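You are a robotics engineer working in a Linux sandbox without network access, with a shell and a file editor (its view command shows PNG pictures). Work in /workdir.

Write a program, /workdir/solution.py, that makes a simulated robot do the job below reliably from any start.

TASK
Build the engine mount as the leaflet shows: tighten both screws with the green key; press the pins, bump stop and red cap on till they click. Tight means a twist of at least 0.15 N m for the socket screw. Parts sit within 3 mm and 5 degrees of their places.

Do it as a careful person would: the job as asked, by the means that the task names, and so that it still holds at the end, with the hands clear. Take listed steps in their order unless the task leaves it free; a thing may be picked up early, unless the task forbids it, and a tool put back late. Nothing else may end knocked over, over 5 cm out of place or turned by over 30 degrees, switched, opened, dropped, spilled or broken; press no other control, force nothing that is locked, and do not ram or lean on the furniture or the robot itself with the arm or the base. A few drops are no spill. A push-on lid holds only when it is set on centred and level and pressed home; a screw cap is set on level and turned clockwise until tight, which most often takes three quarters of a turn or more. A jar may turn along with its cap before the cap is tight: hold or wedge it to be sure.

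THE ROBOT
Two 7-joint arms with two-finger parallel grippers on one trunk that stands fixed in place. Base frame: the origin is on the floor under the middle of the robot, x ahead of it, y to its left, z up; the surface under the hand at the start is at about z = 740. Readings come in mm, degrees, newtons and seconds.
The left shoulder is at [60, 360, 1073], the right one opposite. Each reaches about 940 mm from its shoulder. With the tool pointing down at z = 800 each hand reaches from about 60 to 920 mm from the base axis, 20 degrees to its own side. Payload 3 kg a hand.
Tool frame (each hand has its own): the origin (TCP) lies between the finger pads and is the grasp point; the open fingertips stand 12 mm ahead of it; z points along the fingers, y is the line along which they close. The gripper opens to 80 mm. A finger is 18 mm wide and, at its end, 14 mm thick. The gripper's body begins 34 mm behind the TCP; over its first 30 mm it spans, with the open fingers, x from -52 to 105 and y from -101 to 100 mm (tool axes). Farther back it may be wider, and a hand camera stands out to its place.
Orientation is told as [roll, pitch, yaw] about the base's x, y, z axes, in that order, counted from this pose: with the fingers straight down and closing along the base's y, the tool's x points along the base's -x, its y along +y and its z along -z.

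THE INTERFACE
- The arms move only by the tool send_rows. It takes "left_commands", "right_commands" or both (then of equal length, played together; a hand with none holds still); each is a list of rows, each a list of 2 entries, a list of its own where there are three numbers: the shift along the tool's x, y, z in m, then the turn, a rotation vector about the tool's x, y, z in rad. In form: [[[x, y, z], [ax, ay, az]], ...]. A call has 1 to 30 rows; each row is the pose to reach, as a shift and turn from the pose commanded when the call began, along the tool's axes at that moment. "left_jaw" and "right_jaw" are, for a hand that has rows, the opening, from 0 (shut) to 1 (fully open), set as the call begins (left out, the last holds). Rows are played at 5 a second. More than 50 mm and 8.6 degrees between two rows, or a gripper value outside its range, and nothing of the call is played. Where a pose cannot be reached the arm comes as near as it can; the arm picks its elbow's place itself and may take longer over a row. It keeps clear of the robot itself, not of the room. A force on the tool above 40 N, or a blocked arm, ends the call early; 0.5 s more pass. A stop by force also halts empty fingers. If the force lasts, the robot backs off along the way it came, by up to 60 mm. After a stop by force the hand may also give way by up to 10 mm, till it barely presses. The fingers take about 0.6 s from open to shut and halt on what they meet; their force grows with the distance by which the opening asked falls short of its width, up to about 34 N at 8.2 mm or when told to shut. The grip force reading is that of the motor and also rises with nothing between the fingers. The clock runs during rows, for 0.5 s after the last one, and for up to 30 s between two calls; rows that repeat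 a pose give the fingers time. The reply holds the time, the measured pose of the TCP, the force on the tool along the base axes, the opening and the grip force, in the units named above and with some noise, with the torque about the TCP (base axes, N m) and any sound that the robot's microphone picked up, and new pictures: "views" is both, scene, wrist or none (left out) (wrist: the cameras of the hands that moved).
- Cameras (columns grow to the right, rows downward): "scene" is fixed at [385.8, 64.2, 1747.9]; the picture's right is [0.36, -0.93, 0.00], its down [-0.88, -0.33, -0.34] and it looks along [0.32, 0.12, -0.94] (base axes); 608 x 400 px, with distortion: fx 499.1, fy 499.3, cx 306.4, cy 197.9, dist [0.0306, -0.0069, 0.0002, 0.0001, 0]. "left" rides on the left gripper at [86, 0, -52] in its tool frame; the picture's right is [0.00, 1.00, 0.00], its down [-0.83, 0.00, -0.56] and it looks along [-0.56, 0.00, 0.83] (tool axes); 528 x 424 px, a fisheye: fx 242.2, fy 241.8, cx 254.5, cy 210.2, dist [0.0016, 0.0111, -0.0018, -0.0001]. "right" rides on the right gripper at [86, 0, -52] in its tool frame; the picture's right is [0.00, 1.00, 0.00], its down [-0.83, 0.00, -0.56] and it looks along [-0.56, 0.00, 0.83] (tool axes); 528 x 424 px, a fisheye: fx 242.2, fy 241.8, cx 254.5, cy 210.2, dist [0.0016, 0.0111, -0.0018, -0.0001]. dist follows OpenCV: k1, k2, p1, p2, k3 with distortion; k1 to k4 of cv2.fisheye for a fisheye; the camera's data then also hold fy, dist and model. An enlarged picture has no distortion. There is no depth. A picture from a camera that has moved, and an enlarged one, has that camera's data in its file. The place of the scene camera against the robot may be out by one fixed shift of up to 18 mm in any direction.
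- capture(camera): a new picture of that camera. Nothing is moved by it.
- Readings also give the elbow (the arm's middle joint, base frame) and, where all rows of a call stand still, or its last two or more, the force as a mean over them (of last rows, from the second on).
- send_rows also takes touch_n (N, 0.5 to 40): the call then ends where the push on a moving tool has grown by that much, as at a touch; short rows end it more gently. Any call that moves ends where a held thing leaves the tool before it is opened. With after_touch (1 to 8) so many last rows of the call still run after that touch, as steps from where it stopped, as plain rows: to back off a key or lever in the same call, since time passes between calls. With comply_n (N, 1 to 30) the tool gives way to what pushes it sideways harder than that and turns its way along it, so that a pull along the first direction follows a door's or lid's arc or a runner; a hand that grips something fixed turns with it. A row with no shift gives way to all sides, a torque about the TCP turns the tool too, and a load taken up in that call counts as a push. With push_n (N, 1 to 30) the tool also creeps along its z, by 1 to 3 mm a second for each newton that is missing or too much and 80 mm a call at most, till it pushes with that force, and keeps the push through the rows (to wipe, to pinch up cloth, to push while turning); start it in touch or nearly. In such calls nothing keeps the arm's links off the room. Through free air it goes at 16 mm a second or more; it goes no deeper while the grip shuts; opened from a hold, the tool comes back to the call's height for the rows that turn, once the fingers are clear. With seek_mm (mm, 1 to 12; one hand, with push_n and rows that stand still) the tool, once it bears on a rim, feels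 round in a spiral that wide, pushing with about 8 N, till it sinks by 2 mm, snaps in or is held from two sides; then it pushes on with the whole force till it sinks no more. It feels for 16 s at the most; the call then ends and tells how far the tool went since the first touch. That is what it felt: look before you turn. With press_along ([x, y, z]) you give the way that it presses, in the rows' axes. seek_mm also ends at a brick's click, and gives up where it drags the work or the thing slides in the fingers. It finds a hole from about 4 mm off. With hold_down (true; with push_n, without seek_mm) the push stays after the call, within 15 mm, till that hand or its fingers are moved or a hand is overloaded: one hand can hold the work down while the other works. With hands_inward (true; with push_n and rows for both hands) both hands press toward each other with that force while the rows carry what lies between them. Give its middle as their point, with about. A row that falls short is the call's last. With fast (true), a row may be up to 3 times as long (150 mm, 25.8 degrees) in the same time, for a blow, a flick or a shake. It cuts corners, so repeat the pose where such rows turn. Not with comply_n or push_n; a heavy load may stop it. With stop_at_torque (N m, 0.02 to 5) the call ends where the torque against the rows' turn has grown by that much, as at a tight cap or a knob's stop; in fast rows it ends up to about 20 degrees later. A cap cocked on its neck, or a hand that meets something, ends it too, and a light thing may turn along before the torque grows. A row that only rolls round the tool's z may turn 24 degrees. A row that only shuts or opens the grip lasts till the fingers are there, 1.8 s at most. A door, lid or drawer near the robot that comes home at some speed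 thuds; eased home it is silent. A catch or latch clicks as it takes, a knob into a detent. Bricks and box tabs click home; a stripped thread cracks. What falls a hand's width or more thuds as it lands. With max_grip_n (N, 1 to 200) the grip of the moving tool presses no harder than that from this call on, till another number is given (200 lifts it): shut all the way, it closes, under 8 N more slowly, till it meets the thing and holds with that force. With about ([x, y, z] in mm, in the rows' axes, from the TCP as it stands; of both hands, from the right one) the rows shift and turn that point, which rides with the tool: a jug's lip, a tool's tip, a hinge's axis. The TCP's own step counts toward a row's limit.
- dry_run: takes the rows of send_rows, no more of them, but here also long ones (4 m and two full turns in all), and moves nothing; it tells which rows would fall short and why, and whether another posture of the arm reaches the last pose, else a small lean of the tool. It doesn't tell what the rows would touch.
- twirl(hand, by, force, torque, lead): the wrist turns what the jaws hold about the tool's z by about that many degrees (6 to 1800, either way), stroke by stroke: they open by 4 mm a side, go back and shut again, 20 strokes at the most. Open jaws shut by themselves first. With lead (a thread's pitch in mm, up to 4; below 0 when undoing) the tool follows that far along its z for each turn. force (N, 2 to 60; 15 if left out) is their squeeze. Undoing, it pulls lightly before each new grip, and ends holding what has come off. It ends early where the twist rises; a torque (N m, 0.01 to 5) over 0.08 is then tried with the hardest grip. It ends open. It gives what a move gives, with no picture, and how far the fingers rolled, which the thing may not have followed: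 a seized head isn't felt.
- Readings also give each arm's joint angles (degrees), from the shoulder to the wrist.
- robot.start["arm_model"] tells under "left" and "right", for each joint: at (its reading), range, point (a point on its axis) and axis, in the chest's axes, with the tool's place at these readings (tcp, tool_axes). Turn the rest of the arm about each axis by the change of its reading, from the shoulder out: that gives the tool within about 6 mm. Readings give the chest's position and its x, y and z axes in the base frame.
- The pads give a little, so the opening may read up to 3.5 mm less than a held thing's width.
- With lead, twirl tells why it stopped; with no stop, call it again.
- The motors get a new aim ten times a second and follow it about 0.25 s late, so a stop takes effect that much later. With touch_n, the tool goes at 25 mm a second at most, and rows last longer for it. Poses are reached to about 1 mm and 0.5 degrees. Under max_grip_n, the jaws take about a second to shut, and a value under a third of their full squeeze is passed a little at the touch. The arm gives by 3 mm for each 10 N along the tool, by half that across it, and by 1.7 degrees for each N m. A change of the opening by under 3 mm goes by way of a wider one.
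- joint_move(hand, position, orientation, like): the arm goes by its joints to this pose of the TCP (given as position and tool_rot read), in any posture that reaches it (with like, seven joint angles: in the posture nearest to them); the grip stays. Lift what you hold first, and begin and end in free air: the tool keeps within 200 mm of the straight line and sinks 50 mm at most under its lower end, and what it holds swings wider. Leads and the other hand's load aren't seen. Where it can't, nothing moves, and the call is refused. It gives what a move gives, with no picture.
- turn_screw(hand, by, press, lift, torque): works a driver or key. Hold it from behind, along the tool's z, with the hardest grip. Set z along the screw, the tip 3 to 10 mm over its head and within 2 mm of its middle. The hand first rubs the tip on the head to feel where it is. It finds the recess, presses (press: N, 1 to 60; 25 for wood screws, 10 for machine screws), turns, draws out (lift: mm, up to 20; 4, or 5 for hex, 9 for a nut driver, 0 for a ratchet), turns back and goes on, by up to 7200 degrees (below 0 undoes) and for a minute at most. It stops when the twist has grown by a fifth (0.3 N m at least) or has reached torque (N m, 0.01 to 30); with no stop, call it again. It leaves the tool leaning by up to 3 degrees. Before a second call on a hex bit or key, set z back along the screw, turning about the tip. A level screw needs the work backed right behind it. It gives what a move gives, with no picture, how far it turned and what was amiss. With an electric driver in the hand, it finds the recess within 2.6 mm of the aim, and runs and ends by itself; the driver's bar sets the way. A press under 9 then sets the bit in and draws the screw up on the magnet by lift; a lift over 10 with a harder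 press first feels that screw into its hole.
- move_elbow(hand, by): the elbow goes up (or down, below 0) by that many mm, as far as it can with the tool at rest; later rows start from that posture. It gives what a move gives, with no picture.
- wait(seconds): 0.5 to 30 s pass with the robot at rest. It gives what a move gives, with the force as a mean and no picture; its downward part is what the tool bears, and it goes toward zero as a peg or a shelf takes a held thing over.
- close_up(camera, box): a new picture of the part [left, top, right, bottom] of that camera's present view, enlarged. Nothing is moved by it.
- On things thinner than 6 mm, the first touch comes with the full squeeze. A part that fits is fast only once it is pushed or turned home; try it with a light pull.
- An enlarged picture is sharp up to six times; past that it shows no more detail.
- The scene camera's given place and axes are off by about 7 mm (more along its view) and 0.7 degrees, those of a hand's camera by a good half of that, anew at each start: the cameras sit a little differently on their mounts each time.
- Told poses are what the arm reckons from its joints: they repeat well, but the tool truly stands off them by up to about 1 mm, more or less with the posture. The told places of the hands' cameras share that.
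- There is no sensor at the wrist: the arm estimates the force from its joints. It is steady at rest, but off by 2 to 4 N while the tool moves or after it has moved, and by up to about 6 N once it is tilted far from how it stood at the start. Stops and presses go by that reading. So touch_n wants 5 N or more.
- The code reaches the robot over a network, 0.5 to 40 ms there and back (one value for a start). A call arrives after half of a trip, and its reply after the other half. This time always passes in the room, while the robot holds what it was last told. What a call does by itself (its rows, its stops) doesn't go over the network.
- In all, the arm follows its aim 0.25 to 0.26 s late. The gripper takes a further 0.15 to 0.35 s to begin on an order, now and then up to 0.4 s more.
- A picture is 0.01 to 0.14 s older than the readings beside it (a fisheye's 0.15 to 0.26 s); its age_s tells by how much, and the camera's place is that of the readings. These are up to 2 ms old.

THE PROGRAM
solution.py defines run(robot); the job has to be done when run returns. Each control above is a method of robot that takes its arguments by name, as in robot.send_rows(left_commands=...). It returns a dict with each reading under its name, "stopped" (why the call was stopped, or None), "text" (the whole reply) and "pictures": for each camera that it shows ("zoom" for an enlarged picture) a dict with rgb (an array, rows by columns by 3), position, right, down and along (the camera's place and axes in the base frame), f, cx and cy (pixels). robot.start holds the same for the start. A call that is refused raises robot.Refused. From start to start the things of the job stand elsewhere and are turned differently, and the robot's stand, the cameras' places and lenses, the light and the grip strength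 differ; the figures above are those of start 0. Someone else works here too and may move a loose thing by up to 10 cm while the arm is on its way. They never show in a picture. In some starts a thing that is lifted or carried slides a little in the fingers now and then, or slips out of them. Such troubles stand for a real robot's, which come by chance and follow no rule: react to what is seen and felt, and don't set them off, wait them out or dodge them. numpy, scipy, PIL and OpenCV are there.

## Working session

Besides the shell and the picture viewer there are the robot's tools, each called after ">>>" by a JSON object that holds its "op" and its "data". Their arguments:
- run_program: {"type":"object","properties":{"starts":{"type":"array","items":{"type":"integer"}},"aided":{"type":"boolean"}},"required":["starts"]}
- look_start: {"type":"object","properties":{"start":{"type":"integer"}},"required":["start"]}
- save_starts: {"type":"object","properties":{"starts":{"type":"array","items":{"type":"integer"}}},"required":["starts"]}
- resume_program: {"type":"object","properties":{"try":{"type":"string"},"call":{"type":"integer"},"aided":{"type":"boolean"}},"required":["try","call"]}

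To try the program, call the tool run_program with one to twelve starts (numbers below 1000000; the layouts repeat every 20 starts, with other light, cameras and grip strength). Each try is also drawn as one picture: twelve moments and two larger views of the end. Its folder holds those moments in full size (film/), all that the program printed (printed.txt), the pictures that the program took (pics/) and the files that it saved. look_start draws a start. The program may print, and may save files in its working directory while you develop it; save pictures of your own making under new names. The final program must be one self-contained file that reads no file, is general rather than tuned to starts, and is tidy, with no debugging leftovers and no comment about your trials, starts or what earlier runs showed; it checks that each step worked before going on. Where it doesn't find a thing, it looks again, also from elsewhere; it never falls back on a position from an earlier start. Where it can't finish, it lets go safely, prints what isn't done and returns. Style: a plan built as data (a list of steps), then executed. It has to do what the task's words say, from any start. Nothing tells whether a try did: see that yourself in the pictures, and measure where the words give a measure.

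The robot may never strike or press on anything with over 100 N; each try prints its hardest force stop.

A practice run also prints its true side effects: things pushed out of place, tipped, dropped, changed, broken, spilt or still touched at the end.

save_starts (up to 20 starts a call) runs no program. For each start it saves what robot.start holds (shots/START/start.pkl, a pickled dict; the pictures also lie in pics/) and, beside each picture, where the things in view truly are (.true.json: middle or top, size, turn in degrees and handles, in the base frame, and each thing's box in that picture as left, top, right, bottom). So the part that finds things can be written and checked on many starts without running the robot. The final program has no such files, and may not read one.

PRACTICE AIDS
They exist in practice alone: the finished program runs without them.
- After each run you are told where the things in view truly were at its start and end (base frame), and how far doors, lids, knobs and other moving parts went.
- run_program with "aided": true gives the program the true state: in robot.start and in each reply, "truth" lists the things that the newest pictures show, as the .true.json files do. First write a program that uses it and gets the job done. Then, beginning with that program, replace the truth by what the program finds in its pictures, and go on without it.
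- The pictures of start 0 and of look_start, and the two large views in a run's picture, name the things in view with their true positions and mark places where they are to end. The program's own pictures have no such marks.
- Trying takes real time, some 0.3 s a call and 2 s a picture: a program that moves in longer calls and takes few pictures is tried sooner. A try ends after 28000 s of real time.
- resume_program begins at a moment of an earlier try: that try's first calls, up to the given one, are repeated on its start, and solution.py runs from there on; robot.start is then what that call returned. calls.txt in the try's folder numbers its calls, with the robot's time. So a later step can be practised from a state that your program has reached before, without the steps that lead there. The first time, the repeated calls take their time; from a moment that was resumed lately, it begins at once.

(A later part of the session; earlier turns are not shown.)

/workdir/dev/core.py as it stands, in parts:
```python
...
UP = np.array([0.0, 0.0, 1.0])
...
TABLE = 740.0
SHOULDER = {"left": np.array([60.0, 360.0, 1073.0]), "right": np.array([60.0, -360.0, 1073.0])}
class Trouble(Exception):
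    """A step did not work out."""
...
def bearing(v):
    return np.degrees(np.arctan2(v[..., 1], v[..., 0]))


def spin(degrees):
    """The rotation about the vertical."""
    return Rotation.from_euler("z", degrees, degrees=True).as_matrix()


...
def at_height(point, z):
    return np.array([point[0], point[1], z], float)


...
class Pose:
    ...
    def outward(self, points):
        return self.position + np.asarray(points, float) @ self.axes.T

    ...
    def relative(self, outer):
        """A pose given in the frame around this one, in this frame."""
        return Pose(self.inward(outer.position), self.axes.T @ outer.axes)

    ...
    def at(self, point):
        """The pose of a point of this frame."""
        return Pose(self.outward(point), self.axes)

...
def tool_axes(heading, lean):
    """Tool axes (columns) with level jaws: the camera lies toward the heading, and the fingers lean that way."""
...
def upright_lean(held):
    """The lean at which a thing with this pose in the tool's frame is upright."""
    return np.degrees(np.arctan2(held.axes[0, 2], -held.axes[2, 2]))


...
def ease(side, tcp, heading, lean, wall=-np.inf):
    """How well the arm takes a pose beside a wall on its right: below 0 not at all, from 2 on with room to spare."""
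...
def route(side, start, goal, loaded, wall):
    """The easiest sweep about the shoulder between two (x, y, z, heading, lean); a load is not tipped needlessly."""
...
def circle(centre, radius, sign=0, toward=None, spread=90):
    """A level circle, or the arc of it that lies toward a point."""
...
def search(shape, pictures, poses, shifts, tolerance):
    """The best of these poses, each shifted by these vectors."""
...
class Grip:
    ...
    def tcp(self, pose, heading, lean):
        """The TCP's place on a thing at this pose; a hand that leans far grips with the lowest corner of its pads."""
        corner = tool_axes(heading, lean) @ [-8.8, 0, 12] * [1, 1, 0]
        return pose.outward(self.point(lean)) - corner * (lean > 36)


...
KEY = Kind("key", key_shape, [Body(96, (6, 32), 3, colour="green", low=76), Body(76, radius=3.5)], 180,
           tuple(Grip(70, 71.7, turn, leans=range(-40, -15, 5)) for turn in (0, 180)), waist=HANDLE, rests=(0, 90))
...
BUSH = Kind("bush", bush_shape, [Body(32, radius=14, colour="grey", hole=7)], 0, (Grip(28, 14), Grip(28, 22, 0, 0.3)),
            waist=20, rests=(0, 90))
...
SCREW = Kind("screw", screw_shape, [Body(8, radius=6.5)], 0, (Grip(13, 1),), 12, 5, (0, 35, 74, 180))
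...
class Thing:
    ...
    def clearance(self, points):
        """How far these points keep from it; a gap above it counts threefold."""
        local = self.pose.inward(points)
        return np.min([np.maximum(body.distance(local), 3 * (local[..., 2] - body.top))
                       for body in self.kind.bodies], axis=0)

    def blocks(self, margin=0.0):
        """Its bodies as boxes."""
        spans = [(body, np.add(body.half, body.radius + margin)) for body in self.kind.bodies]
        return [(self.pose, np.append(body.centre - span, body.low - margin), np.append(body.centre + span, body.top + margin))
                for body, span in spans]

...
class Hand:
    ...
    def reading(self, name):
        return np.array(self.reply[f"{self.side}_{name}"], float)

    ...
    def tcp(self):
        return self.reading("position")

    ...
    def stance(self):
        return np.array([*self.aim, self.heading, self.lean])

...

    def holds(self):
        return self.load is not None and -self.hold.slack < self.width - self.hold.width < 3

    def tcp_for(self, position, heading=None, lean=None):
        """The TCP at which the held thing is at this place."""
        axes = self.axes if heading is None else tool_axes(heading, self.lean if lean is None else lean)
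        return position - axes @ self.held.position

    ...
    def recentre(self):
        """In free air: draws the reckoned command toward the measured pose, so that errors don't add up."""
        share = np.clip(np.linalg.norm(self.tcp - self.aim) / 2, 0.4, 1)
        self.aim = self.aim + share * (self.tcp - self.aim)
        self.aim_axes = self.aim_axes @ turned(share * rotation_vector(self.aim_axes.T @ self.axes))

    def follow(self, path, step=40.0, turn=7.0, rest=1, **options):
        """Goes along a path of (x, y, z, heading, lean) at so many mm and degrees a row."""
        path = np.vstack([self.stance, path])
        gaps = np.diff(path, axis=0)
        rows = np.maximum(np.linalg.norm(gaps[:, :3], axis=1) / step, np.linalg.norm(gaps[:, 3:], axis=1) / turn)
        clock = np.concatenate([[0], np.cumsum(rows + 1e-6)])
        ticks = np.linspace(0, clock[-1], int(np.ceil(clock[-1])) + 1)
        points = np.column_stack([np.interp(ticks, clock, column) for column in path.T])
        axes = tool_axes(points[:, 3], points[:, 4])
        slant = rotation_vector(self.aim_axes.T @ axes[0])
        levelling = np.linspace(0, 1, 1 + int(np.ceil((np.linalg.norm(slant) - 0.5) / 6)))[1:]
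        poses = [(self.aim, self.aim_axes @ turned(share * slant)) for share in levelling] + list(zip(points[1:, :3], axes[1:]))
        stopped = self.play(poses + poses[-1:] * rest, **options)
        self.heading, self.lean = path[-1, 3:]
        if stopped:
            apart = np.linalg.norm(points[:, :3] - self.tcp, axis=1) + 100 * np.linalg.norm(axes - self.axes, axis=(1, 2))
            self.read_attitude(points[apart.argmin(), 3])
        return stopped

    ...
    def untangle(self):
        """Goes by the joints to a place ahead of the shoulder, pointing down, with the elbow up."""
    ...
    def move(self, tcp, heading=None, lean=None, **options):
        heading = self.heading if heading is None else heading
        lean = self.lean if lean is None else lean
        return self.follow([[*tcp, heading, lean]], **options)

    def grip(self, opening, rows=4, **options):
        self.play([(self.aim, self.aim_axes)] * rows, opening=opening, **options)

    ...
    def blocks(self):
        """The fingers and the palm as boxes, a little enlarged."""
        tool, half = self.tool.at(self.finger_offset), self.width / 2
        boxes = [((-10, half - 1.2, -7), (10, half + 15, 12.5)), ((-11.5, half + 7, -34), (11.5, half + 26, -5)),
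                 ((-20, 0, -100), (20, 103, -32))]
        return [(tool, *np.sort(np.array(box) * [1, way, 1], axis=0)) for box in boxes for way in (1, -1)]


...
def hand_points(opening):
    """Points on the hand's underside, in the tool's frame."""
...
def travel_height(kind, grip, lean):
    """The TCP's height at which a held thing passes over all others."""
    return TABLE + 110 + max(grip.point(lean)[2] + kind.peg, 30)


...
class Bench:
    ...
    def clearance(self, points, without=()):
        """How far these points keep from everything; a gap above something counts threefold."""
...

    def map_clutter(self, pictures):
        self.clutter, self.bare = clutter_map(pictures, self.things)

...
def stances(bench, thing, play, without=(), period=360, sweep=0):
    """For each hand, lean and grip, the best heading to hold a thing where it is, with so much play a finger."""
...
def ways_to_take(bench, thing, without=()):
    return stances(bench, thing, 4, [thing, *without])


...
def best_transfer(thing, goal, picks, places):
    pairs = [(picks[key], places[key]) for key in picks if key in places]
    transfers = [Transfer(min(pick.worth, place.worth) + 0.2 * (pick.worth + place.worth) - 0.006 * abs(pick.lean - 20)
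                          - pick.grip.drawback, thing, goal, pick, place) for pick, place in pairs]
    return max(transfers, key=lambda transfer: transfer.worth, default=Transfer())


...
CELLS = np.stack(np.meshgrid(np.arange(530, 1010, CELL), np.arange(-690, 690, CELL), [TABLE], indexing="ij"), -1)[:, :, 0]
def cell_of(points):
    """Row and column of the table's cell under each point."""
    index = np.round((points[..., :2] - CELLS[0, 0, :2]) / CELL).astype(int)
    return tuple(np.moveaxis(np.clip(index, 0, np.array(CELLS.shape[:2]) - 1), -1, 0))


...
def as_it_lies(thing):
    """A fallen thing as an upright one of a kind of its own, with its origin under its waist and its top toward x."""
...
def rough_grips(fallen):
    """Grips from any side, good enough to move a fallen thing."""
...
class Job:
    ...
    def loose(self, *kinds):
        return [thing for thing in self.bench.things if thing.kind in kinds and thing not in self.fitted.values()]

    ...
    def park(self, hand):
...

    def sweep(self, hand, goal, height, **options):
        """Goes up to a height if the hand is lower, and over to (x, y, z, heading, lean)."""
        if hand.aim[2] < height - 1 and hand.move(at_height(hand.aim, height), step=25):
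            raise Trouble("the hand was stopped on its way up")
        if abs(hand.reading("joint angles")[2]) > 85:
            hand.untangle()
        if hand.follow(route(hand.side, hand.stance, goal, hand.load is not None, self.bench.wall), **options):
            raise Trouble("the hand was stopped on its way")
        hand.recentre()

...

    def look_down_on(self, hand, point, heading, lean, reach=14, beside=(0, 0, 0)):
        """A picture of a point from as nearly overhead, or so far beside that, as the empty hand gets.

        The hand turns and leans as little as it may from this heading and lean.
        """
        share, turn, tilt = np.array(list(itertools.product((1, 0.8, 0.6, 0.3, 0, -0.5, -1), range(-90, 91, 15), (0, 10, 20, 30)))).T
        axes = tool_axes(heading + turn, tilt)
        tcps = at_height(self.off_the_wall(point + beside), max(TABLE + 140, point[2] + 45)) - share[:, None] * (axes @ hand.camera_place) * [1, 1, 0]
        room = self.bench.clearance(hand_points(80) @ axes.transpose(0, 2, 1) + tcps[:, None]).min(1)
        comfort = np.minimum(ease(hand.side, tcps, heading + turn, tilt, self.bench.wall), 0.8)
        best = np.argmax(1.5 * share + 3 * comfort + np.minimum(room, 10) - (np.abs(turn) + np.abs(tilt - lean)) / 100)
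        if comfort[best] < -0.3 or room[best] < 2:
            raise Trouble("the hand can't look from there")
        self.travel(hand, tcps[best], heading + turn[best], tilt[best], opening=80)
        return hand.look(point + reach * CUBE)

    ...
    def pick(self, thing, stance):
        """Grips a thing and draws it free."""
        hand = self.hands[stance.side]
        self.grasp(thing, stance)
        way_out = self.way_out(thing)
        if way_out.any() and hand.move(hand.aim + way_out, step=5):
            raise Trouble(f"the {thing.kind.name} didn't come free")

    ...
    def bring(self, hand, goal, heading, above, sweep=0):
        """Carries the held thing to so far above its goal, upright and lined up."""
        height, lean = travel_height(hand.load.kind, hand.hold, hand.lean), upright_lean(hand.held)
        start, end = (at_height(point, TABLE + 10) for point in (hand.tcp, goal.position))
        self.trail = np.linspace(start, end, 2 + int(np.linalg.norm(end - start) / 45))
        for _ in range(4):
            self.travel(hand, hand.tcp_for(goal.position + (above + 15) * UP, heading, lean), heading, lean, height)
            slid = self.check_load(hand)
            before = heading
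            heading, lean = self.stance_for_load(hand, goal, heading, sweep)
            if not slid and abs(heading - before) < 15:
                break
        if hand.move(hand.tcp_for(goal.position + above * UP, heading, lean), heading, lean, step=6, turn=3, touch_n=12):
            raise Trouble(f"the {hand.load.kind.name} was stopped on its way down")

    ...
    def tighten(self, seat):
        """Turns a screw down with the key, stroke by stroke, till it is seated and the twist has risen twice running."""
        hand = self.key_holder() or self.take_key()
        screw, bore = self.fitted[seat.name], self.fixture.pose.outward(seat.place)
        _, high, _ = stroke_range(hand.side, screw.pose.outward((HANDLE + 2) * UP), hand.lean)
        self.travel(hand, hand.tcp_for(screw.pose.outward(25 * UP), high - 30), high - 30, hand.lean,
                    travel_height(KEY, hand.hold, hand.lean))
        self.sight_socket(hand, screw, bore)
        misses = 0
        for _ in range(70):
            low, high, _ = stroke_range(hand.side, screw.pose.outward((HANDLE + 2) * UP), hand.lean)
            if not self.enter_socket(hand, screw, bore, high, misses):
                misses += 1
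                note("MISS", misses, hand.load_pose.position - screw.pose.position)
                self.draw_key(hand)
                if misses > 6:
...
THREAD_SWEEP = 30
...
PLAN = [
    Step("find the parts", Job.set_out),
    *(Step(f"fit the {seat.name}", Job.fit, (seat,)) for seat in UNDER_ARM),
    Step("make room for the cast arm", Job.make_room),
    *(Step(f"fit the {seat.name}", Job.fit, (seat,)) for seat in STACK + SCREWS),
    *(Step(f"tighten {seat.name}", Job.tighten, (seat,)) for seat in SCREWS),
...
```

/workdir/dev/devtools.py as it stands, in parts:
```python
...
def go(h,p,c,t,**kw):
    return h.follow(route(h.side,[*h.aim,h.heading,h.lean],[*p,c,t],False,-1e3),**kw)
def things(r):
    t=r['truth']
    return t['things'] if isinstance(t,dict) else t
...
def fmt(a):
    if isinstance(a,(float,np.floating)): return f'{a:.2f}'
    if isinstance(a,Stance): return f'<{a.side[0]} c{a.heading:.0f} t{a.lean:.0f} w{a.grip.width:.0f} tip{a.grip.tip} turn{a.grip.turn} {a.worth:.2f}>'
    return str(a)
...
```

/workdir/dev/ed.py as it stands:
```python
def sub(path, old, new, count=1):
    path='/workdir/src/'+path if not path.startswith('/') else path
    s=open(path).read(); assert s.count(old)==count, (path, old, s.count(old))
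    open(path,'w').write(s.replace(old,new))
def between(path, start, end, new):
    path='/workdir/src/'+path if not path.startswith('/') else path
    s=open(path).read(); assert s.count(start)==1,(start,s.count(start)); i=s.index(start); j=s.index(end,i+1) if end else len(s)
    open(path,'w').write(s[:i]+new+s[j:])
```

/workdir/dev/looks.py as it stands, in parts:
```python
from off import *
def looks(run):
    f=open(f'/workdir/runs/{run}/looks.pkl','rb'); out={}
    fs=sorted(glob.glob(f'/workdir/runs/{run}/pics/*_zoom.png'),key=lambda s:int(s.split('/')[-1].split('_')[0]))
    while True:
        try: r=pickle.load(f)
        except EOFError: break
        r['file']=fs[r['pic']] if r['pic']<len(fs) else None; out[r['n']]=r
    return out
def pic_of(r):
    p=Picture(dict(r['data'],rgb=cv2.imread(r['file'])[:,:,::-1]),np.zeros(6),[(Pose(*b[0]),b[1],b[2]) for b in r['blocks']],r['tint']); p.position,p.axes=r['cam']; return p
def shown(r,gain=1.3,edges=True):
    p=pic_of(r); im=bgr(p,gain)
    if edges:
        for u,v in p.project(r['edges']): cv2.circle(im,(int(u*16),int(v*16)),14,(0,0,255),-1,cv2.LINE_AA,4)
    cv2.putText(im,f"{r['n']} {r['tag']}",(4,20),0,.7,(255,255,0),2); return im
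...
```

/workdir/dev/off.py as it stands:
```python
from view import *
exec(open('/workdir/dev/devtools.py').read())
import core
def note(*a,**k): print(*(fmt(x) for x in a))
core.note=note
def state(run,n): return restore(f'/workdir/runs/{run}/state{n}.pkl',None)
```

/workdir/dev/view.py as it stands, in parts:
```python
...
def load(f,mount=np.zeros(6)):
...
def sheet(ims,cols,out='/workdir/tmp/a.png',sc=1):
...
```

```bash
cd /workdir/dev; cat > t44.py <<'E'
from looks import *
job=state('039_start82',3); L=looks('039_start82')
job.bench.things=[t for t in job.bench.things if not (t.kind is BUSH and t.pose.position[0]>800)]
thing=Thing(BUSH,Pose(*L[23]['pose'])); fallen=as_it_lies(thing); job.bench.things.append(fallen)
print(fallen.pose.position,fallen.pose.yaw,fallen.kind.period,[ (g.width,g.tip,g.turn) for g in fallen.kind.grips], job.bench.wall)
for g in (*fallen.kind.grips,*rough_grips(fallen)):
  R=[]
  for lean in range(-35,70,5):
    H=fallen.pose.yaw+g.turn+360*np.arange(-1,2); tcp=g.tcp(fallen.pose,H,lean)
    e=ease('left',tcp,H,lean); r=job.bench.clearance(hand_points(g.width+8)@tool_axes(H,lean).transpose(0,2,1)+tcp[:,None],[fallen]).min(1)
    if e.max()>0: R.append(f'{lean}:{e.max():.1f}/{r[0]:.0f}')
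  if R: print(round(g.width),g.tip,g.turn,round(fallen.pose.yaw+g.turn),*R)
im=np.dstack([np.clip(job.bench.clutter*2,0,255),job.bench.bare*90,np.max([t.clearance(CELLS)<=0 for t in job.bench.things],axis=0)*255]).astype(np.uint8)[::-1,::-1]
sheet([shown(L[23]),im[:,200:700]],2)
E
python3 t44.py | cut -c1-200 | head -30
```

```text
[913.84  91.96 745.99] -145.05389791734626 360 [(28, 1.5, 0), (28, 3, 0), (28, 6, 0), (28, 8, 0), (28, 1.5, 180), (28, 3, 180), (28, 6, 180), (28, 8, 180)] -780.0
```

View /workdir/tmp/a.png

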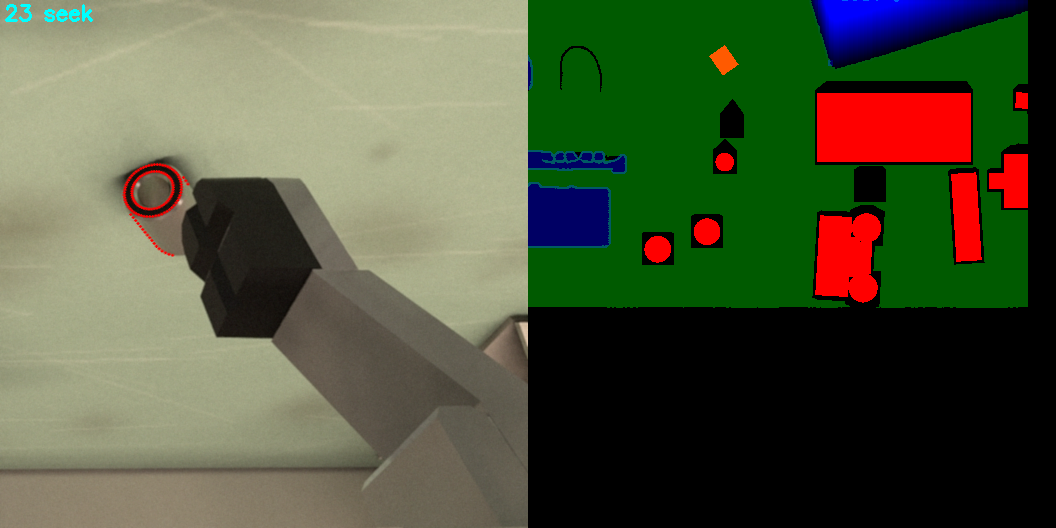

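```bash
cd /workdir; grep -a -B3 -A1 "STOP" runs/039_start82/log.txt | cut -c1-260; sed -n 186,193p runs/039_start82/calls.txt | cut -c1-200; python3 - <<'E'
import glob,re,numpy as np
for f in sorted(glob.glob('/workdir/runs/03[1-9]_*/log.txt')):
    if f.split('/')[3][:3] in ('034','035','036'): continue
    T=open(f,errors='ignore').read().splitlines(); pick=None
    for i,l in enumerate(T):
        m=re.match(r'\[\d+\] pick (\D+) <(.*?)> \[(.*?)\]',l)
        if m: pick=m
        if re.search(r'STOP .*(left|slip|lost|leav)',l) and pick and 'DROPPED' not in ''.join(T[i:i+2]):
            s=[x for x in T[i:i+60] if re.match(r'\[\d+\] seek '+pick[1],x)]
            e=next((k for k,x in enumerate(T[i:i+80]) if 'turnover' in x or 'choose' in x or 'pick' in x),60)
            s=[x for x in T[i:i+e] if re.match(r'\[\d+\] seek '+pick[1],x)]
            m=s and re.search(r'\] (\d\.\d\d) \[(.*?)\] (\S+)',s[-1])
            print(f.split('/')[3].replace('_start','/'),pick[1],np.array(pick[3].split(),float).round(),re.sub(r'.*TROUBLE (the hand was stopped)?','',T[i+1])[:30],'->',m and (m[1],np.array(m[2].split(),float).round().tolist(),m[3]))
E
```

```text
[187] gripped | p=[820.9  83.9 768.5] F=[-1.7 -0.4  2.3] M=[-0.19 -0.05 -0.44] w=28.0 q=[  13   90   40   39  -66   23 -155] 
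[189] reference [ 0.36  0.24 -0.  ] 0.92 #19 TRUE [-0.51  0.49 -0.  ] tilt 0 vs 0
[191] SOUND heard thud
[191] STOP stopped in row 9 (right hand): the held thing left the tool; the commanded pose is now the measured one
[191] TROUBLE the hand was stopped on its way
186 513.3 s send_rows
187 515.4 s send_rows
188 516.8 s wait
189 517.0 s close_up
190 519.1 s send_rows
191 521.5 s send_rows
192 522.8 s send_rows
193 528.5 s send_rows
031/28 screw [ 714. -335.  756.]  on its way -> []
031/37 bush [729.  45. 740.]  on its way up -> []
031/39 screw [ 714. -140.  756.]  on its way -> []
032/41 bush [746. -99. 740.] [168] drop bush [ 779.23 -106. -> []
032/46 screw [ 714. -235.  756.] [88] drop screw [ 746.19 -151. -> []
033/30 ring [786. 243. 740.]  on its way -> []
033/30 cap [794.  87. 740.]  on its way -> []
033/31 pin [ 762. -236.  756.]  on its way -> []
033/33 bush [812. 245. 740.]  on its way -> []
033/44 ring [739.  39. 740.]  on its way up -> []
033/44 bush [ 687. -197.  740.]  on its way -> []
033/44 plate [ 624. -409.  740.]  on its way -> []
037/30 bush [849. 163. 740.] [181] OFF AIM [np.float64(700. -> ('0.81', [736.0, -68.0, 741.0], '2.41')
037/30 ring [606. 196. 740.]  on its way up -> ('0.94', [607.0, 196.0, 740.0], '0.90')
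037/31 cast arm [634.  23. 740.]  on its way up -> ('0.82', [610.0, -3.0, 740.0], '0.56')
037/33 pin [ 762. -333.  756.]  on its way -> ('0.68', [762.0, -333.0, 756.0], '0.38')
037/39 cast arm [674.  96. 740.]  on its way up -> ('0.84', [670.0, 95.0, 740.0], '0.16')
037/44 ring [862. -18. 740.]  on its way -> ('0.75', [856.0, -137.0, 758.0], '18.12')
039/70 plate [ 647. -269.  755.]  on its way up -> []
039/71 bush [640. 110. 746.]  on its way -> []
039/72 screw [ 715. -191.  756.]  on its way -> ('0.90', [624.0, 54.0, 752.0], '1.85')
039/72 screw [ 714. -233.  756.]  on its way -> ('0.77', [715.0, -235.0, 756.0], '3.24')
039/73 ring [651. 264. 740.]  on its way -> ('0.96', [672.0, 208.0, 740.0], '0.24')
039/74 bush [673.  56. 740.]  on its way up -> ('0.84', [665.0, 54.0, 741.0], '3.66')
039/79 bump stop [ 762. -140.  756.]  on its way -> ('0.87', [751.0, -81.0, 749.0], '43.65')
039/79 bump stop [707. -77. 745.]  on its way up -> ('0.91', [701.0, -77.0, 757.0], '117.46')
039/82 bush [822.  84. 740.]  on its way -> ('0.75', [931.0, 104.0, 754.0], '89.60')
```

```bash
cd /workdir; for s in 72 74 79; do grep -a -E "DROPPED key" runs/039_start$s/log.txt; done; grep -a -E "seek key|turnover key" runs/039_start74/log.txt | head -4 | cut -c1-150;  grep -a -E "seek key|turnover key" runs/039_start72/log.txt | head -3 | cut -c1-150; cd dev; python3 - <<'E'
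from looks import *
ims=[]
for run,ns in (('039_start72',(103,105)),('039_start74',(75,))):
    L=looks(run)
    fs=sorted(glob.glob(f'/workdir/runs/{run}/pics/*_zoom.png'),key=lambda s:int(s.split('/')[-1].split('_')[0]))
    ims+=[shown(L[n]) for n in ns]
    ims+=[cv2.imread(sorted(glob.glob(f'/workdir/runs/{run}/film/*'))[-1])[:528,:528]] if 0 else []
    r=L[ns[-1]]; ims+=[cv2.imread(fs[r['pic']-2])]
    print([ (t['name'],t.get('centre'),t.get('tilt')) for rr in L.values() for t in rr['truth'] or [] if 'key' in t['name'] and 'stand' not in t['name']][-1:])
run='039_start74'; fs=sorted(glob.glob(f'/workdir/runs/{run}/pics/*_zoom.png'),key=lambda s:int(s.split('/')[-1].split('_')[0])); ims.append(cv2.imread(fs[-6]))
sheet(ims,3,sc=.85)
E
```

```text
[722] == DROPPED key [([873, -33, 759], 96)]
[496] == DROPPED key [([912, -87, 762], 94)]
[520] == DROPPED key [([857, -182, 792], 5)]
[531] seek key [ 923. -279.  750.] 0.58 [ 955.72 -182.36  774.43] 83.16 -84.17 771.44 #71
[540] seek key [ 764.9 -283.8  750. ] 0.54 [ 826.2  -329.97  762.44] 91.11 86.41 750.29 #72
[549] seek key [ 785.87 -247.87  750.  ] 0.54 [ 744.83 -319.71  755.38] 92.78 88.89 740.00 #73
[558] seek key [ 806.84 -211.95  750.  ] 0.56 [ 744.92 -312.64  759.3 ] 96.79 89.27 740.00 #74
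[758] seek key [909.5 -52.5 750. ] 0.54 [1007.51    7.18  751.26] 2.17 14.88 751.16 #92
[767] seek key [ 867.5 -229.5  750. ] 0.52 [ 702.14 -297.88  755.  ] 89.63 0.05 746.38 #93
[776] seek key [ 714.2 -234.6  750. ] 0.52 [ 771.35 -280.58  767.93] 96.15 82.22 747.02 #94
[('green t-handle key', [873.0, -33.0, 759.0], 96)]
[('green t-handle key', [912.0, -87.0, 762.0], 94)]
```

View /workdir/tmp/a.png

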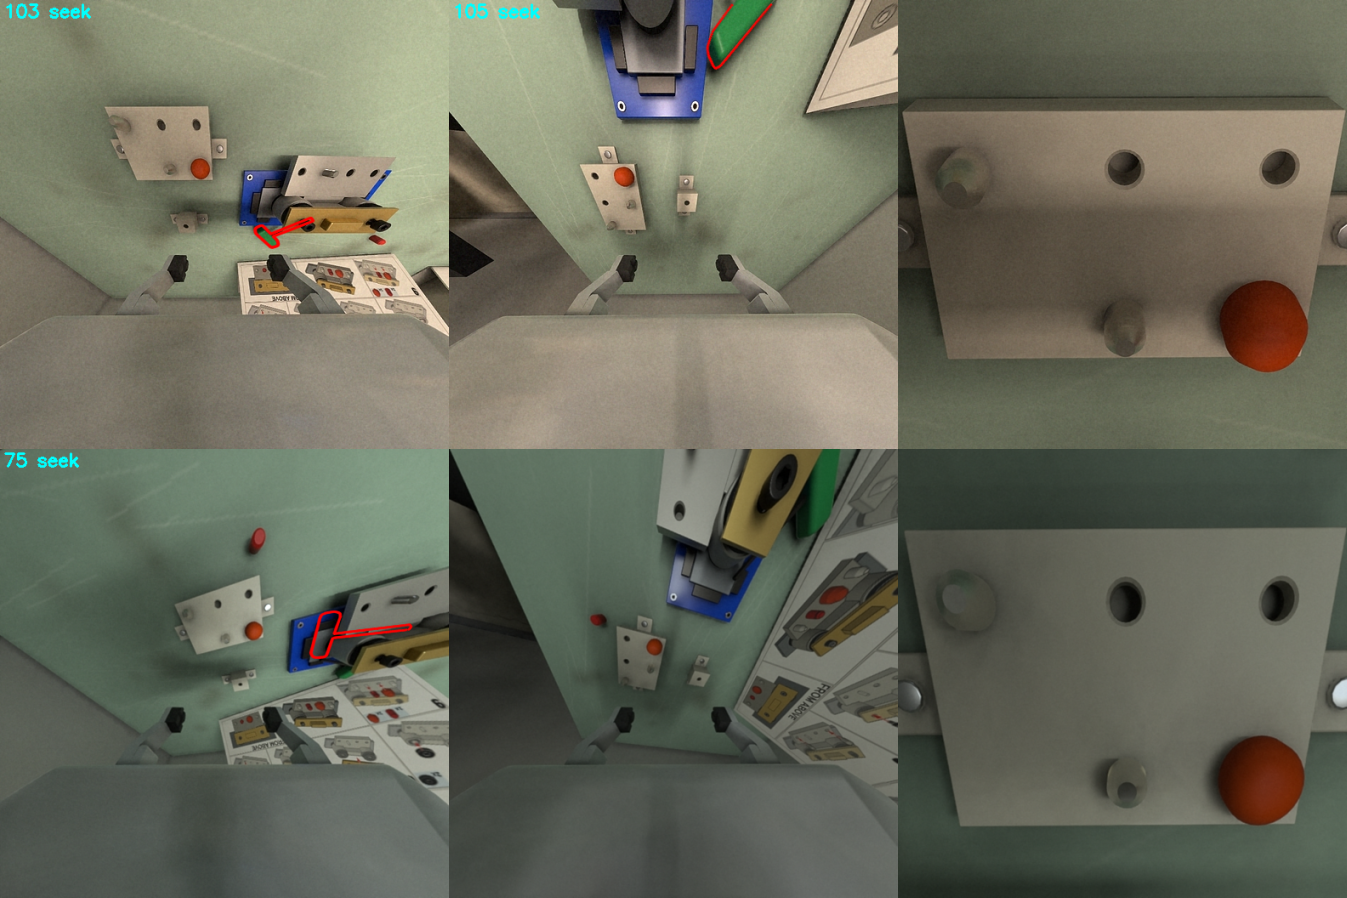

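```bash
cd /workdir; sed -n 112,210p src/30_shapes.py | grep -v "^$"; sed -n 230,240p src/30_shapes.py; grep -n "travel_height\|\.trail\|route(" src/*.py | cut -c1-150
```

```text
    edges = silhouette([lathed([(7, 0), (7.5, 0.5), (7.5, 18.2), (5, 21)])], eye, 0, 0.7)
    return np.vstack([edges, circle((0, 0, 0), 4.2, -1)]) if faces(eye, -1) else edges
HANDLE_BODY = (CUBE[:, None] * [3.6, 29.25, 4.6]
               + 5.4 * unit(np.array(list(itertools.product((-1, 0, 1), repeat=3))) + 1e-9)).reshape(-1, 3)
SHAFT_BODY = np.array([(radius * np.sin(angle), radius * np.cos(angle), z - HANDLE) for angle in np.radians(range(0, 360, 60))
                       for radius, z in ((2.9, 0), (3.35, 0.6), (3.35, HANDLE))])
def handle_shape(eye):
    """The key's handle, about its middle."""
    return silhouette([HANDLE_BODY], eye, 0, 1.5)
def tip_shape(eye):
    """The end of the key's shaft, about the middle of the handle."""
    edges = silhouette([SHAFT_BODY], eye, 1, 0.3)
    return edges[edges[:, 2] < 5 - HANDLE]
def key_shape(eye):
    edges = silhouette([HANDLE_BODY + HANDLE * UP, SHAFT_BODY + HANDLE * UP], eye)
    edges[:, 6] = edges[:, 2] < HANDLE - 11
    return edges
@dataclass
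class Body:
    """An upright prism: a rectangle of these half sizes, grown by a radius. Its top's colour helps to find it."""
    top: float
    half: tuple = (0, 0)
    radius: float = 0
    centre: tuple = (0, 0)
    colour: str = None
    hole: float = 0
    low: float = 0
    def distance(self, points):
        beyond = np.abs(points[..., :2] - self.centre) - self.half
        return np.linalg.norm(np.maximum(beyond, 0), axis=-1) + np.minimum(beyond.max(-1), 0) - self.radius
@dataclass(frozen=True)
class Grip:
    """A way to hold a thing, in its frame.
    width is the gap between the fingers, tip the height of their ends, turn the hand's heading and place the TCP's.
    The thing may turn out narrower by slack.
    """
    width: float
    tip: float
    turn: float = 0
    drawback: float = 0
    place: tuple = (0, 0)
    leans: range = range(-10, 50, 5)
    slack: float = 5
    def point(self, lean):
        """Where the TCP is."""
        return at_height(self.place, self.tip + 12 * np.cos(np.radians(lean)) + 8.8 * abs(np.sin(np.radians(lean))))
    def tcp(self, pose, heading, lean):
        """The TCP's place on a thing at this pose; a hand that leans far grips with the lowest corner of its pads."""
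        corner = tool_axes(heading, lean) @ [-8.8, 0, 12] * [1, 1, 0]
        return pose.outward(self.point(lean)) - corner * (lean > 36)
@dataclass(eq=False)
class Kind:
    """period is the turn after which it looks the same (0 if it is round); peg is how far it reaches below its origin.
    waist is where on its axis it is gripped after a fall, and rests are the tilts at which it then comes to rest.
    A fallen thing has a kind of its own, and inner is its true pose in that kind's frame.
    """
    name: str
    shape: object
    bodies: list
    period: int = 0
    grips: tuple = ()
    peg: float = 0
    waist: float = 0
    rests: tuple = (0,)
    inner: Pose = None
    @property
    def height(self):
        return max(body.top for body in self.bodies)
    @property
    def radius(self):
        return max(np.linalg.norm(np.abs(body.centre) + body.half) + body.radius for body in self.bodies)
    @property
    def size(self):
        """How far it reaches from its middle, however it lies."""
        return max(self.radius, 0.7 * self.height)
PLATE = Kind("plate", plate_shape, [Body(5, (19, 66), colour="yellow"), Body(17, (7, 20))], 180,
             (Grip(40, 7), Grip(14, 7, 90), Grip(40, 7, 180), Grip(14, 7, 270)), waist=13)
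SCREW = Kind("screw", screw_shape, [Body(8, radius=6.5)], 0, (Grip(13, 1),), 12, 5, (0, 35, 74, 180))
PIN = Kind("pin", pin_shape, [Body(19, radius=6.5)], 0, (Grip(13, 3),), 10, 8, (0, 35, 90))
STOP = Kind("bump stop", stop_shape, [Body(15, radius=13, colour="orange"), Body(21, radius=9)], 0, (Grip(26, 2),),
            10, 7, (0, 45, 90, 116, 150, 180))
CAP = Kind("cap", cap_shape, [Body(15, radius=7.5, colour="red"), Body(21, radius=7.5)], 0,
           (Grip(15, 6), Grip(15, 11, 0, 0.3)), waist=15, rests=(0, 90, 180))
PARTS = (ARM, PLATE, RING, BUSH, CAP, STOP, SCREW, PIN)


src/10_geometry.py:154:def route(side, start, goal, loaded, wall):
src/45_plan.py:25:def travel_height(kind, grip, lean):
src/60_job.py:26:        self.fitted, self.holes, self.trail, self.sought = {}, [], [], collections.defaultdict(list)
src/60_job.py:69:        if hand.follow(route(hand.side, hand.stance, goal, hand.load is not None, self.bench.wall), **options):
src/60_job.py:215:        self.travel(hand, above, stance.heading, stance.lean, travel_height(kind, grip, stance.lean), opening=grip.width + 8)
src/60_job.py:321:        height, lean = travel_height(hand.load.kind, hand.hold, hand.lean), upright_lean(hand.held)
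src/60_job.py:323:        self.trail = np.linspace(start, end, 2 + int(np.linalg.norm(end - start) / 45))
src/60_job.py:584:                    travel_height(KEY, hand.hold, hand.lean))
src/60_job.py:638:            height = travel_height(hand.load.kind, hand.hold, hand.lean)
src/60_job.py:742:                thing = self.seek(kind, itertools.chain(clues, spots, self.trail)) or next(iter(doubted), None)
```

```bash
cd /workdir; sed -n 240,300p src/30_shapes.py | grep -v "^$"; cat dev/ed.py; cp -r src bak/src_i
```

```text
@dataclass(eq=False)
class Thing:
    kind: Kind
    pose: Pose
    def clearance(self, points):
        """How far these points keep from it; a gap above it counts threefold."""
        local = self.pose.inward(points)
        return np.min([np.maximum(body.distance(local), 3 * (local[..., 2] - body.top))
                       for body in self.kind.bodies], axis=0)
    def blocks(self, margin=0.0):
        """Its bodies as boxes."""
        spans = [(body, np.add(body.half, body.radius + margin)) for body in self.kind.bodies]
        return [(self.pose, np.append(body.centre - span, body.low - margin), np.append(body.centre + span, body.top + margin))
                for body, span in spans]
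    def rim(self):
        """Points round the tops of its bodies."""
        ways = np.array([spin(angle)[:2, 0] for angle in range(5, 360, 15)])
        return self.pose.outward([[*(body.centre + np.sign(way) * body.half + body.radius * way), body.top]
                                  for body in self.kind.bodies for way in ways])
    def lowest(self):
        """The height of its lowest point."""
        edges = self.kind.shape(self.pose.inward(self.pose.position + [900, 0, 0]))
        return min(self.pose.outward(edges[:, :3])[:, 2].min(), self.pose.position[2])
    def frame(self, margin):
        """The corners of the box round it."""
        return np.vstack([pose.outward(list(itertools.product(*zip(low, high)))) for pose, low, high in self.blocks(margin)])
def sub(path, old, new, count=1):
    path='/workdir/src/'+path if not path.startswith('/') else path
    s=open(path).read(); assert s.count(old)==count, (path, old, s.count(old))
    open(path,'w').write(s.replace(old,new))
def between(path, start, end, new):
    path='/workdir/src/'+path if not path.startswith('/') else path
    s=open(path).read(); assert s.count(start)==1,(start,s.count(start)); i=s.index(start); j=s.index(end,i+1) if end else len(s)
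    open(path,'w').write(s[:i]+new+s[j:])
```

```bash
cd /workdir; cat > tmp/e.py <<'E'
import sys; sys.path.insert(0,'/workdir/dev')
from ed import *
f='10_geometry.py'
between(f,"def route(side",None,'''def route(side, start, goal, wall, lane=None):
    """The easiest sweep about the shoulder between two (x, y, z, heading, lean).

    A hand with a load keeps near the x of a lane, and doesn't tip it needlessly.
    """
    def polar(stance):
        offset = stance[:3] - SHOULDER[side]
        return np.array([np.hypot(*offset[:2]), bearing(offset), stance[2], stance[3] - bearing(offset), stance[4]])

    first, last = polar(np.asarray(start, float)), polar(np.asarray(goal, float))
    corners, reaches = [np.linspace(first, last, 4)], [first[0], last[0], *range(560, 830, 30)]
    if lane:
        reaches += [(x - SHOULDER[side][0]) / np.cos(np.radians([first[1], last[1]])) for x in lane + np.arange(-40, 41, 20)]
    for reach in reaches:
        for lean in (first[4], last[4]) + (() if lane and abs(first[4] - last[4]) < 30 else (0, 10, -10)):
            corners.append(np.linspace(first, last, 4))
            corners[-1][1:3, 0], corners[-1][1:3, 3], corners[-1][1:3, 4] = reach, (first[3], last[3]), lean
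    corners = np.array(corners)
    shares = np.linspace(0, 1, 13)[1:, None]
    paths = np.concatenate([corners[:, [i]] + shares * (corners[:, [i + 1]] - corners[:, [i]]) for i in range(3)], 1)
    reach, angle, z, heading, lean = np.moveaxis(paths, -1, 0)
    x, y = SHOULDER[side][:2, None, None] + reach * [np.cos(np.radians(angle)), np.sin(np.radians(angle))]
    y = np.clip(y, min(start[1], goal[1], wall + 160), max(start[1], goal[1], 480))
    eases = np.minimum(ease(side, np.stack([x, y, z], -1), heading + angle, lean, wall), 1.5)
    worth = eases.min(1) + 0.3 * eases.mean(1) - np.abs(np.diff(corners, axis=1)).sum(1) @ [0.0005, 0, 0, 0, 0.002]
    if lane:
        strides = np.hypot(np.gradient(x, axis=1), np.gradient(y, axis=1))
        astray = (strides * np.clip(np.abs(x - lane) / 40 - 1, 0, 1)).sum(1)
        worth += 3 * np.minimum(eases.min(1), 0.5) - 0.004 * astray
    return np.stack([x, y, z, heading + angle, lean], -1)[worth.argmax()]


def paced(path, step, turn):
    """A path of (x, y, z, heading, lean) in even strides of at most so many mm and degrees."""
    gaps = np.diff(path, axis=0)
    strides = np.maximum(np.linalg.norm(gaps[:, :3], axis=1) / step, np.linalg.norm(gaps[:, 3:], axis=1) / turn)
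    clock = np.concatenate([[0], np.cumsum(strides + 1e-6)])
    ticks = np.linspace(0, clock[-1], int(np.ceil(clock[-1])) + 1)
    return np.column_stack([np.interp(ticks, clock, column) for column in path.T])
''')
f='40_hand.py'
between(f,"        path = np.vstack([self.stance, path])\n","        axes = tool_axes(points[:, 3]","        points = paced(np.vstack([self.stance, path]), step, turn)\n")
sub(f,"self.heading, self.lean = path[-1, 3:]","self.heading, self.lean = points[-1, 3:]")
sub(f,'''    def holds(self):''','''    @property
    def tangled(self):
        return abs(self.reading("joint angles")[2]) > 85

    def holds(self):''')
f='30_shapes.py'
sub(f,'''    def lowest(self):''','''    def underside(self):
        """Points all over the bottoms of its bodies."""
        return np.vstack([pose.outward(np.mgrid[low[0]:high[0]:8j, low[1]:high[1]:12j, :1].reshape(3, -1).T + (low[2] - self.kind.peg) * UP)
                          for pose, low, high in self.blocks()])

    def lowest(self):''')
f='45_plan.py'
sub(f,'''    def map_clutter(self''','''    def low_way(self, path, points):
        """A path of (x, y, z, heading, lean) with heights at which these points of the tool's frame pass just clear."""
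        points = points @ tool_axes(path[:, 3], path[:, 4]).transpose(0, 2, 1)
        on_table = TABLE - points[..., 2].min(1)
        points = points + np.column_stack([path[:, :2], on_table])[:, None]
        needed = on_table + 50
        for height in range(50, 110, 8):
            blocked = self.clearance(points + (height - 20) * UP).min(1) < 8
            needed[blocked] = on_table[blocked] + height + 8
        needed[[0, -1]] = np.maximum(needed, path[:, 2])[[0, -1]]
        along = np.cumsum(np.linalg.norm(np.diff(path, axis=0, prepend=path[:1]) * [1, 1, 0, 2, 2], axis=1))
        heights = (needed - np.maximum(np.abs(along - along[:, None]) - 12, 0)).max(1)
        return np.column_stack([path[:, :2], heights, path[:, 3:]])

    def map_clutter(self''')
f='60_job.py'
between(f,"    def sweep(self, hand","    def look_down_on",'''    def route(self, hand, goal):
        """The way to (x, y, z, heading, lean); a load goes in front of the fixture, where it can't fall out of reach."""
        if hand.tangled:
            hand.untangle()
        return route(hand.side, hand.stance, goal, self.bench.wall, hand.load and self.fixture.pose.position[0] - 110)

    def sweep(self, hand, goal, height, **options):
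        """Goes up to a height if the hand is lower, and over to (x, y, z, heading, lean)."""
        if hand.aim[2] < height - 1 and hand.move(at_height(hand.aim, height), step=25):
            raise Trouble("the hand was stopped on its way up")
        if hand.follow(self.route(hand, goal), **options):
            raise Trouble("the hand was stopped on its way")
        hand.recentre()

    def travel(self, hand, tcp, heading, lean, height=TABLE + 140, **options):
        """Brings a hand over a place, with the other one out of its way, and down to it."""
        for other in self.hands.values():
            if other is not hand:
                self.park(other)
        self.sweep(hand, [*tcp[:2], max(tcp[2], height), heading, lean], height, **options)
        if tcp[2] < height and hand.move(tcp, step=20, touch_n=15):
            raise Trouble("the hand was stopped on its way down")

    def convey(self, hand, position, heading, lean):
        """Carries the held thing to a place, slowly and no higher than need be."""
        tcp = hand.tcp_for(position, heading, lean)
        path = self.route(hand, [*tcp, heading, lean])
        points = np.vstack([hand_points(hand.width), Thing(hand.load.kind, hand.held).underside()])
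        path = self.bench.low_way(paced(np.vstack([hand.stance, path]), 10, 4), points)
        stopped = hand.follow(path, step=12, turn=4)
        self.trail = sorted((at_height(point, TABLE + 10) for point in path[::4]), key=lambda point: np.linalg.norm(point - hand.tcp))
        hand.recentre()
        if stopped or (tcp[2] < path[-1, 2] - 1 and hand.move(tcp, step=12, touch_n=15)):
            raise Trouble(f"the {hand.load.kind.name} " + ("was stopped on its way" if hand.holds() else "slipped out of the fingers"))

''')
between(f,"        height, lean = travel_height(hand.load.kind","            slid = self.check_load",'''        lean = upright_lean(hand.held)
        for _ in range(4):
            self.convey(hand, goal.position + (above + 15) * UP, heading, lean)
''')
sub(f,'''        self.travel(hand, hand.tcp_for(screw.pose.outward(25 * UP), high - 30), high - 30, hand.lean,
                    travel_height(KEY, hand.hold, hand.lean))
''','''        self.convey(hand, screw.pose.outward(25 * UP), high - 30, hand.lean)
''')
sub('../dev/devtools.py',"[*p,c,t],False,-1e3)","[*p,c,t],-1e3)")
E
python3 tmp/e.py; ./build.sh; cd dev; cat > t45.py <<'E'
from looks import *
# offline: routes and heights for the transfers of a recorded run
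import core
core.note=lambda *a,**k:None
def plan(job,seat):
    kind,goal=seat.kind,job.fixture.pose.at(seat.place)
    places=stances(job.bench,Thing(kind,goal.at(seat.short*UP)),2.5,period=kind.period,sweep=THREAD_SWEEP*(kind is SCREW))
    T=[best_transfer(t,goal,ways_to_take(job.bench,t),places) for t in sorted(job.loose(kind),key=lambda t:np.linalg.norm(t.pose.position-goal.position))]
    tr=max(T,key=lambda t:min(t.worth,.4))
    if not tr.thing: return
    p,q=tr.pick,tr.place; a=p.grip.tcp(tr.thing.pose,p.heading,p.lean); held=Pose(a,tool_axes(p.heading,p.lean)).relative(Pose(tr.thing.pose.position,spin(p.heading-p.grip.turn)))
    b=goal.position+(seat.depth+18)*UP-tool_axes(q.heading,q.lean)@held.position
    s=np.array([*(a+kind.peg*UP),p.heading,p.lean]); job.bench.things.remove(tr.thing); t0=time.time()
    r=route(p.side,s,[*b,q.heading,q.lean],job.bench.wall,job.fixture.pose.position[0]-110)
    w=job.bench.low_way(paced(np.vstack([s,r]),10,4),np.vstack([hand_points(p.grip.width),Thing(kind,held).underside()]))
    e=ease(p.side,w[:,:3],w[:,3],w[:,4],job.bench.wall); bottom=w[:,2]-TABLE-(a[2]-tr.thing.pose.position[2])-kind.peg
    print(f'{seat.name:13s}{fmt(p)[:12]} n={len(w)} ease {e[0]:.1f} {e.min():.1f} {e[-1]:.1f} t={time.time()-t0:.2f}',bottom[np.linspace(0,len(w)-1,9).astype(int)].round().astype(int))
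    return w,bottom
ims=[]
for run in sys.argv[1:]:
    print(run); job=state(run,1)
    im=np.dstack([np.clip(job.bench.clutter*2,0,255),job.bench.bare*60,np.max([t.clearance(CELLS)<=0 for t in job.bench.things],axis=0)*160]).astype(np.uint8).copy()
    for i in (1,3,4,6,8,9,10,11,15,16,17,18):
        if not os.path.exists(f'/workdir/runs/{run}/state{i}.pkl'): continue
        r=plan(state(run,i),PLAN[i].arguments[0])
        if r:
            for pt,b in zip(*r): c=cell_of(pt[:3]); cv2.circle(im,(int(c[1]),int(c[0])),1,(255,255,int(255-np.clip((b-50)*4,0,255))),-1)
    ims.append(im[::-1,::-1][:,110:810].copy())
sheet(ims,2)
E
python3 t45.py 037_start28 037_start30 037_start39 037_start60 
```

```text
2288 solution.py
037_start28
lower ring 1 <r c340 t20  n=19 ease 3.0 3.0 3.0 t=0.10 [50 50 53 58 58 75 92 98 98]
bush 1       <r c330 t20  n=14 ease 3.0 3.0 3.0 t=0.08 [50 50 61 69 86 98 98 98 98]
bush 2       <r c390 t35  n=116 ease 1.6 -0.1 3.0 t=0.48 [50 50 50 50 58 58 58 58 98]
cast arm     <r c78 t20 w n=20 ease 2.5 2.1 2.1 t=0.17 [50 50 50 50 58 76 98 98 98]
plate        <r c238 t20  n=55 ease 3.0 1.7 3.0 t=0.27 [50 58 82 82 66 66 98 98 98]
screw 1      <r c200 t25  n=58 ease 3.0 1.5 3.0 t=0.27 [ 50  50  50  50  66  50  50  88 106]
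screw 2      <r c200 t20  n=49 ease 3.0 2.7 3.0 t=0.20 [ 50  50  50  50  50  50  50  98 106]
pin 1        <r c210 t20  n=47 ease 3.0 3.0 3.0 t=0.20 [58 66 50 50 58 66 50 66 66]
pin 2        <r c200 t15  n=46 ease 3.0 2.8 3.0 t=0.19 [50 50 50 50 50 50 50 50 66]
bump stop    <r c200 t10  n=46 ease 3.0 3.0 3.0 t=0.24 [50 50 50 50 50 58 58 82 90]
cap          <r c100 t20  n=69 ease 3.0 2.0 3.0 t=0.42 [50 50 82 82 90 78 90 90 90]
037_start30
lower ring 1 <r c170 t15  n=60 ease 3.0 1.9 3.0 t=0.27 [50 50 58 50 58 50 50 73 98]
bush 1       <r c330 t20  n=26 ease 3.0 2.5 3.0 t=0.12 [50 50 50 50 50 50 73 98 98]
cast arm     <r c205 t20  n=49 ease 3.0 2.0 2.1 t=0.35 [50 50 50 50 50 50 50 91 98]
upper ring 2 <r c340 t20  n=44 ease 3.0 3.0 3.0 t=0.20 [50 50 50 50 50 66 98 98 98]
plate        <r c254 t20  n=53 ease 3.0 1.7 3.0 t=0.29 [50 58 60 66 66 66 98 98 98]
screw 1      <r c200 t25  n=58 ease 3.0 1.5 3.0 t=0.27 [ 50  50  50  50  66  50  50  88 106]
screw 2      <r c200 t20  n=49 ease 3.0 2.7 3.0 t=0.21 [ 50  50  50  50  50  50  50  98 106]
pin 1        <r c210 t20  n=47 ease 3.0 3.0 3.0 t=0.21 [58 66 50 50 58 66 50 66 66]
pin 2        <r c200 t15  n=46 ease 3.0 2.8 3.0 t=0.19 [50 50 50 50 50 50 50 50 66]
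bump stop    <r c200 t10  n=45 ease 3.0 3.0 3.0 t=0.24 [50 50 50 50 53 58 58 82 90]
cap          <r c370 t45  n=113 ease 1.4 -0.0 2.9 t=0.53 [50 50 50 50 50 50 50 50 82]
037_start39
lower ring 1 <l c60 t20 w n=38 ease 3.0 1.5 3.0 t=0.18 [50 50 58 58 58 58 53 98 98]
bush 1       <l c60 t20 w n=32 ease 3.0 1.5 3.0 t=0.14 [50 50 50 50 50 51 62 98 98]
bush 2       <l c30 t20 w n=51 ease 3.0 1.3 3.0 t=0.22 [50 50 50 50 50 50 72 98 98]
cast arm     <l c42 t20 w n=23 ease 3.0 0.9 0.9 t=0.20 [50 50 50 67 98 98 98 98 98]
upper ring 2 <l c80 t20 w n=48 ease 3.0 1.7 3.0 t=0.22 [50 50 50 50 50 61 98 98 98]
plate        <r c185 t30  n=45 ease 3.0 2.7 2.7 t=0.23 [50 50 50 66 66 90 98 98 98]
screw 1      <l c10 t40 w n=113 ease 3.0 1.8 2.2 t=0.44 [ 50  50  50  50  50  50  50  50 106]
screw 2      <r c240 t30  n=46 ease 3.0 1.3 2.7 t=0.21 [ 50  50  50  50  58  50  50  99 106]
pin 1        <r c310 t20  n=42 ease 3.0 1.6 2.9 t=0.19 [50 50 50 50 50 50 66 82 66]
pin 2        <r c220 t15  n=44 ease 3.0 3.0 3.0 t=0.17 [50 50 50 50 50 50 50 50 66]
bump stop    <l c-40 t30  n=23 ease 1.6 0.9 0.9 t=0.13 [58 58 58 64 90 90 90 90 90]
cap          <r c310 t45  n=92 ease 3.0 1.3 2.9 t=0.41 [50 50 50 50 50 50 50 50 82]
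037_start60
lower ring 1 <l c60 t20 w n=30 ease 3.0 1.6 3.0 t=0.14 [50 50 50 50 50 50 72 98 98]
bush 1       <l c20 t20 w n=21 ease 3.0 2.4 3.0 t=0.11 [50 50 50 50 50 65 92 98 98]
bush 2       <l c60 t20 w n=39 ease 3.0 1.7 3.0 t=0.18 [50 50 50 50 50 50 67 91 98]
cast arm     <l c98 t35 w n=66 ease 3.0 1.6 1.6 t=0.43 [50 50 50 50 50 50 50 53 98]
upper ring 2 <l c80 t20 w n=52 ease 3.0 1.3 3.0 t=0.24 [50 50 50 50 50 50 98 98 98]
plate        <r c132 t30  n=81 ease 3.0 1.4 2.5 t=0.38 [50 50 50 54 66 50 62 90 98]
screw 1      <l c10 t40 w n=113 ease 3.0 1.9 2.2 t=0.45 [ 50  50  50  50  50  50  50  50 106]
screw 2      <l c-40 t25  n=26 ease 2.4 1.7 3.0 t=0.13 [ 50  50  50  50  50  58  90 106 106]
pin 1        <r c310 t20  n=42 ease 3.0 1.6 2.9 t=0.18 [50 50 50 50 50 50 66 82 66]
pin 2        <r c120 t15  n=69 ease 3.0 3.0 3.0 t=0.26 [50 50 50 50 50 50 50 50 66]
bump stop    <l c-40 t30  n=23 ease 1.6 0.9 0.9 t=0.14 [58 58 58 63 90 90 90 90 90]
cap          <r c330 t40  n=106 ease 3.0 1.3 1.9 t=0.43 [50 50 50 50 50 50 50 50 90]
```

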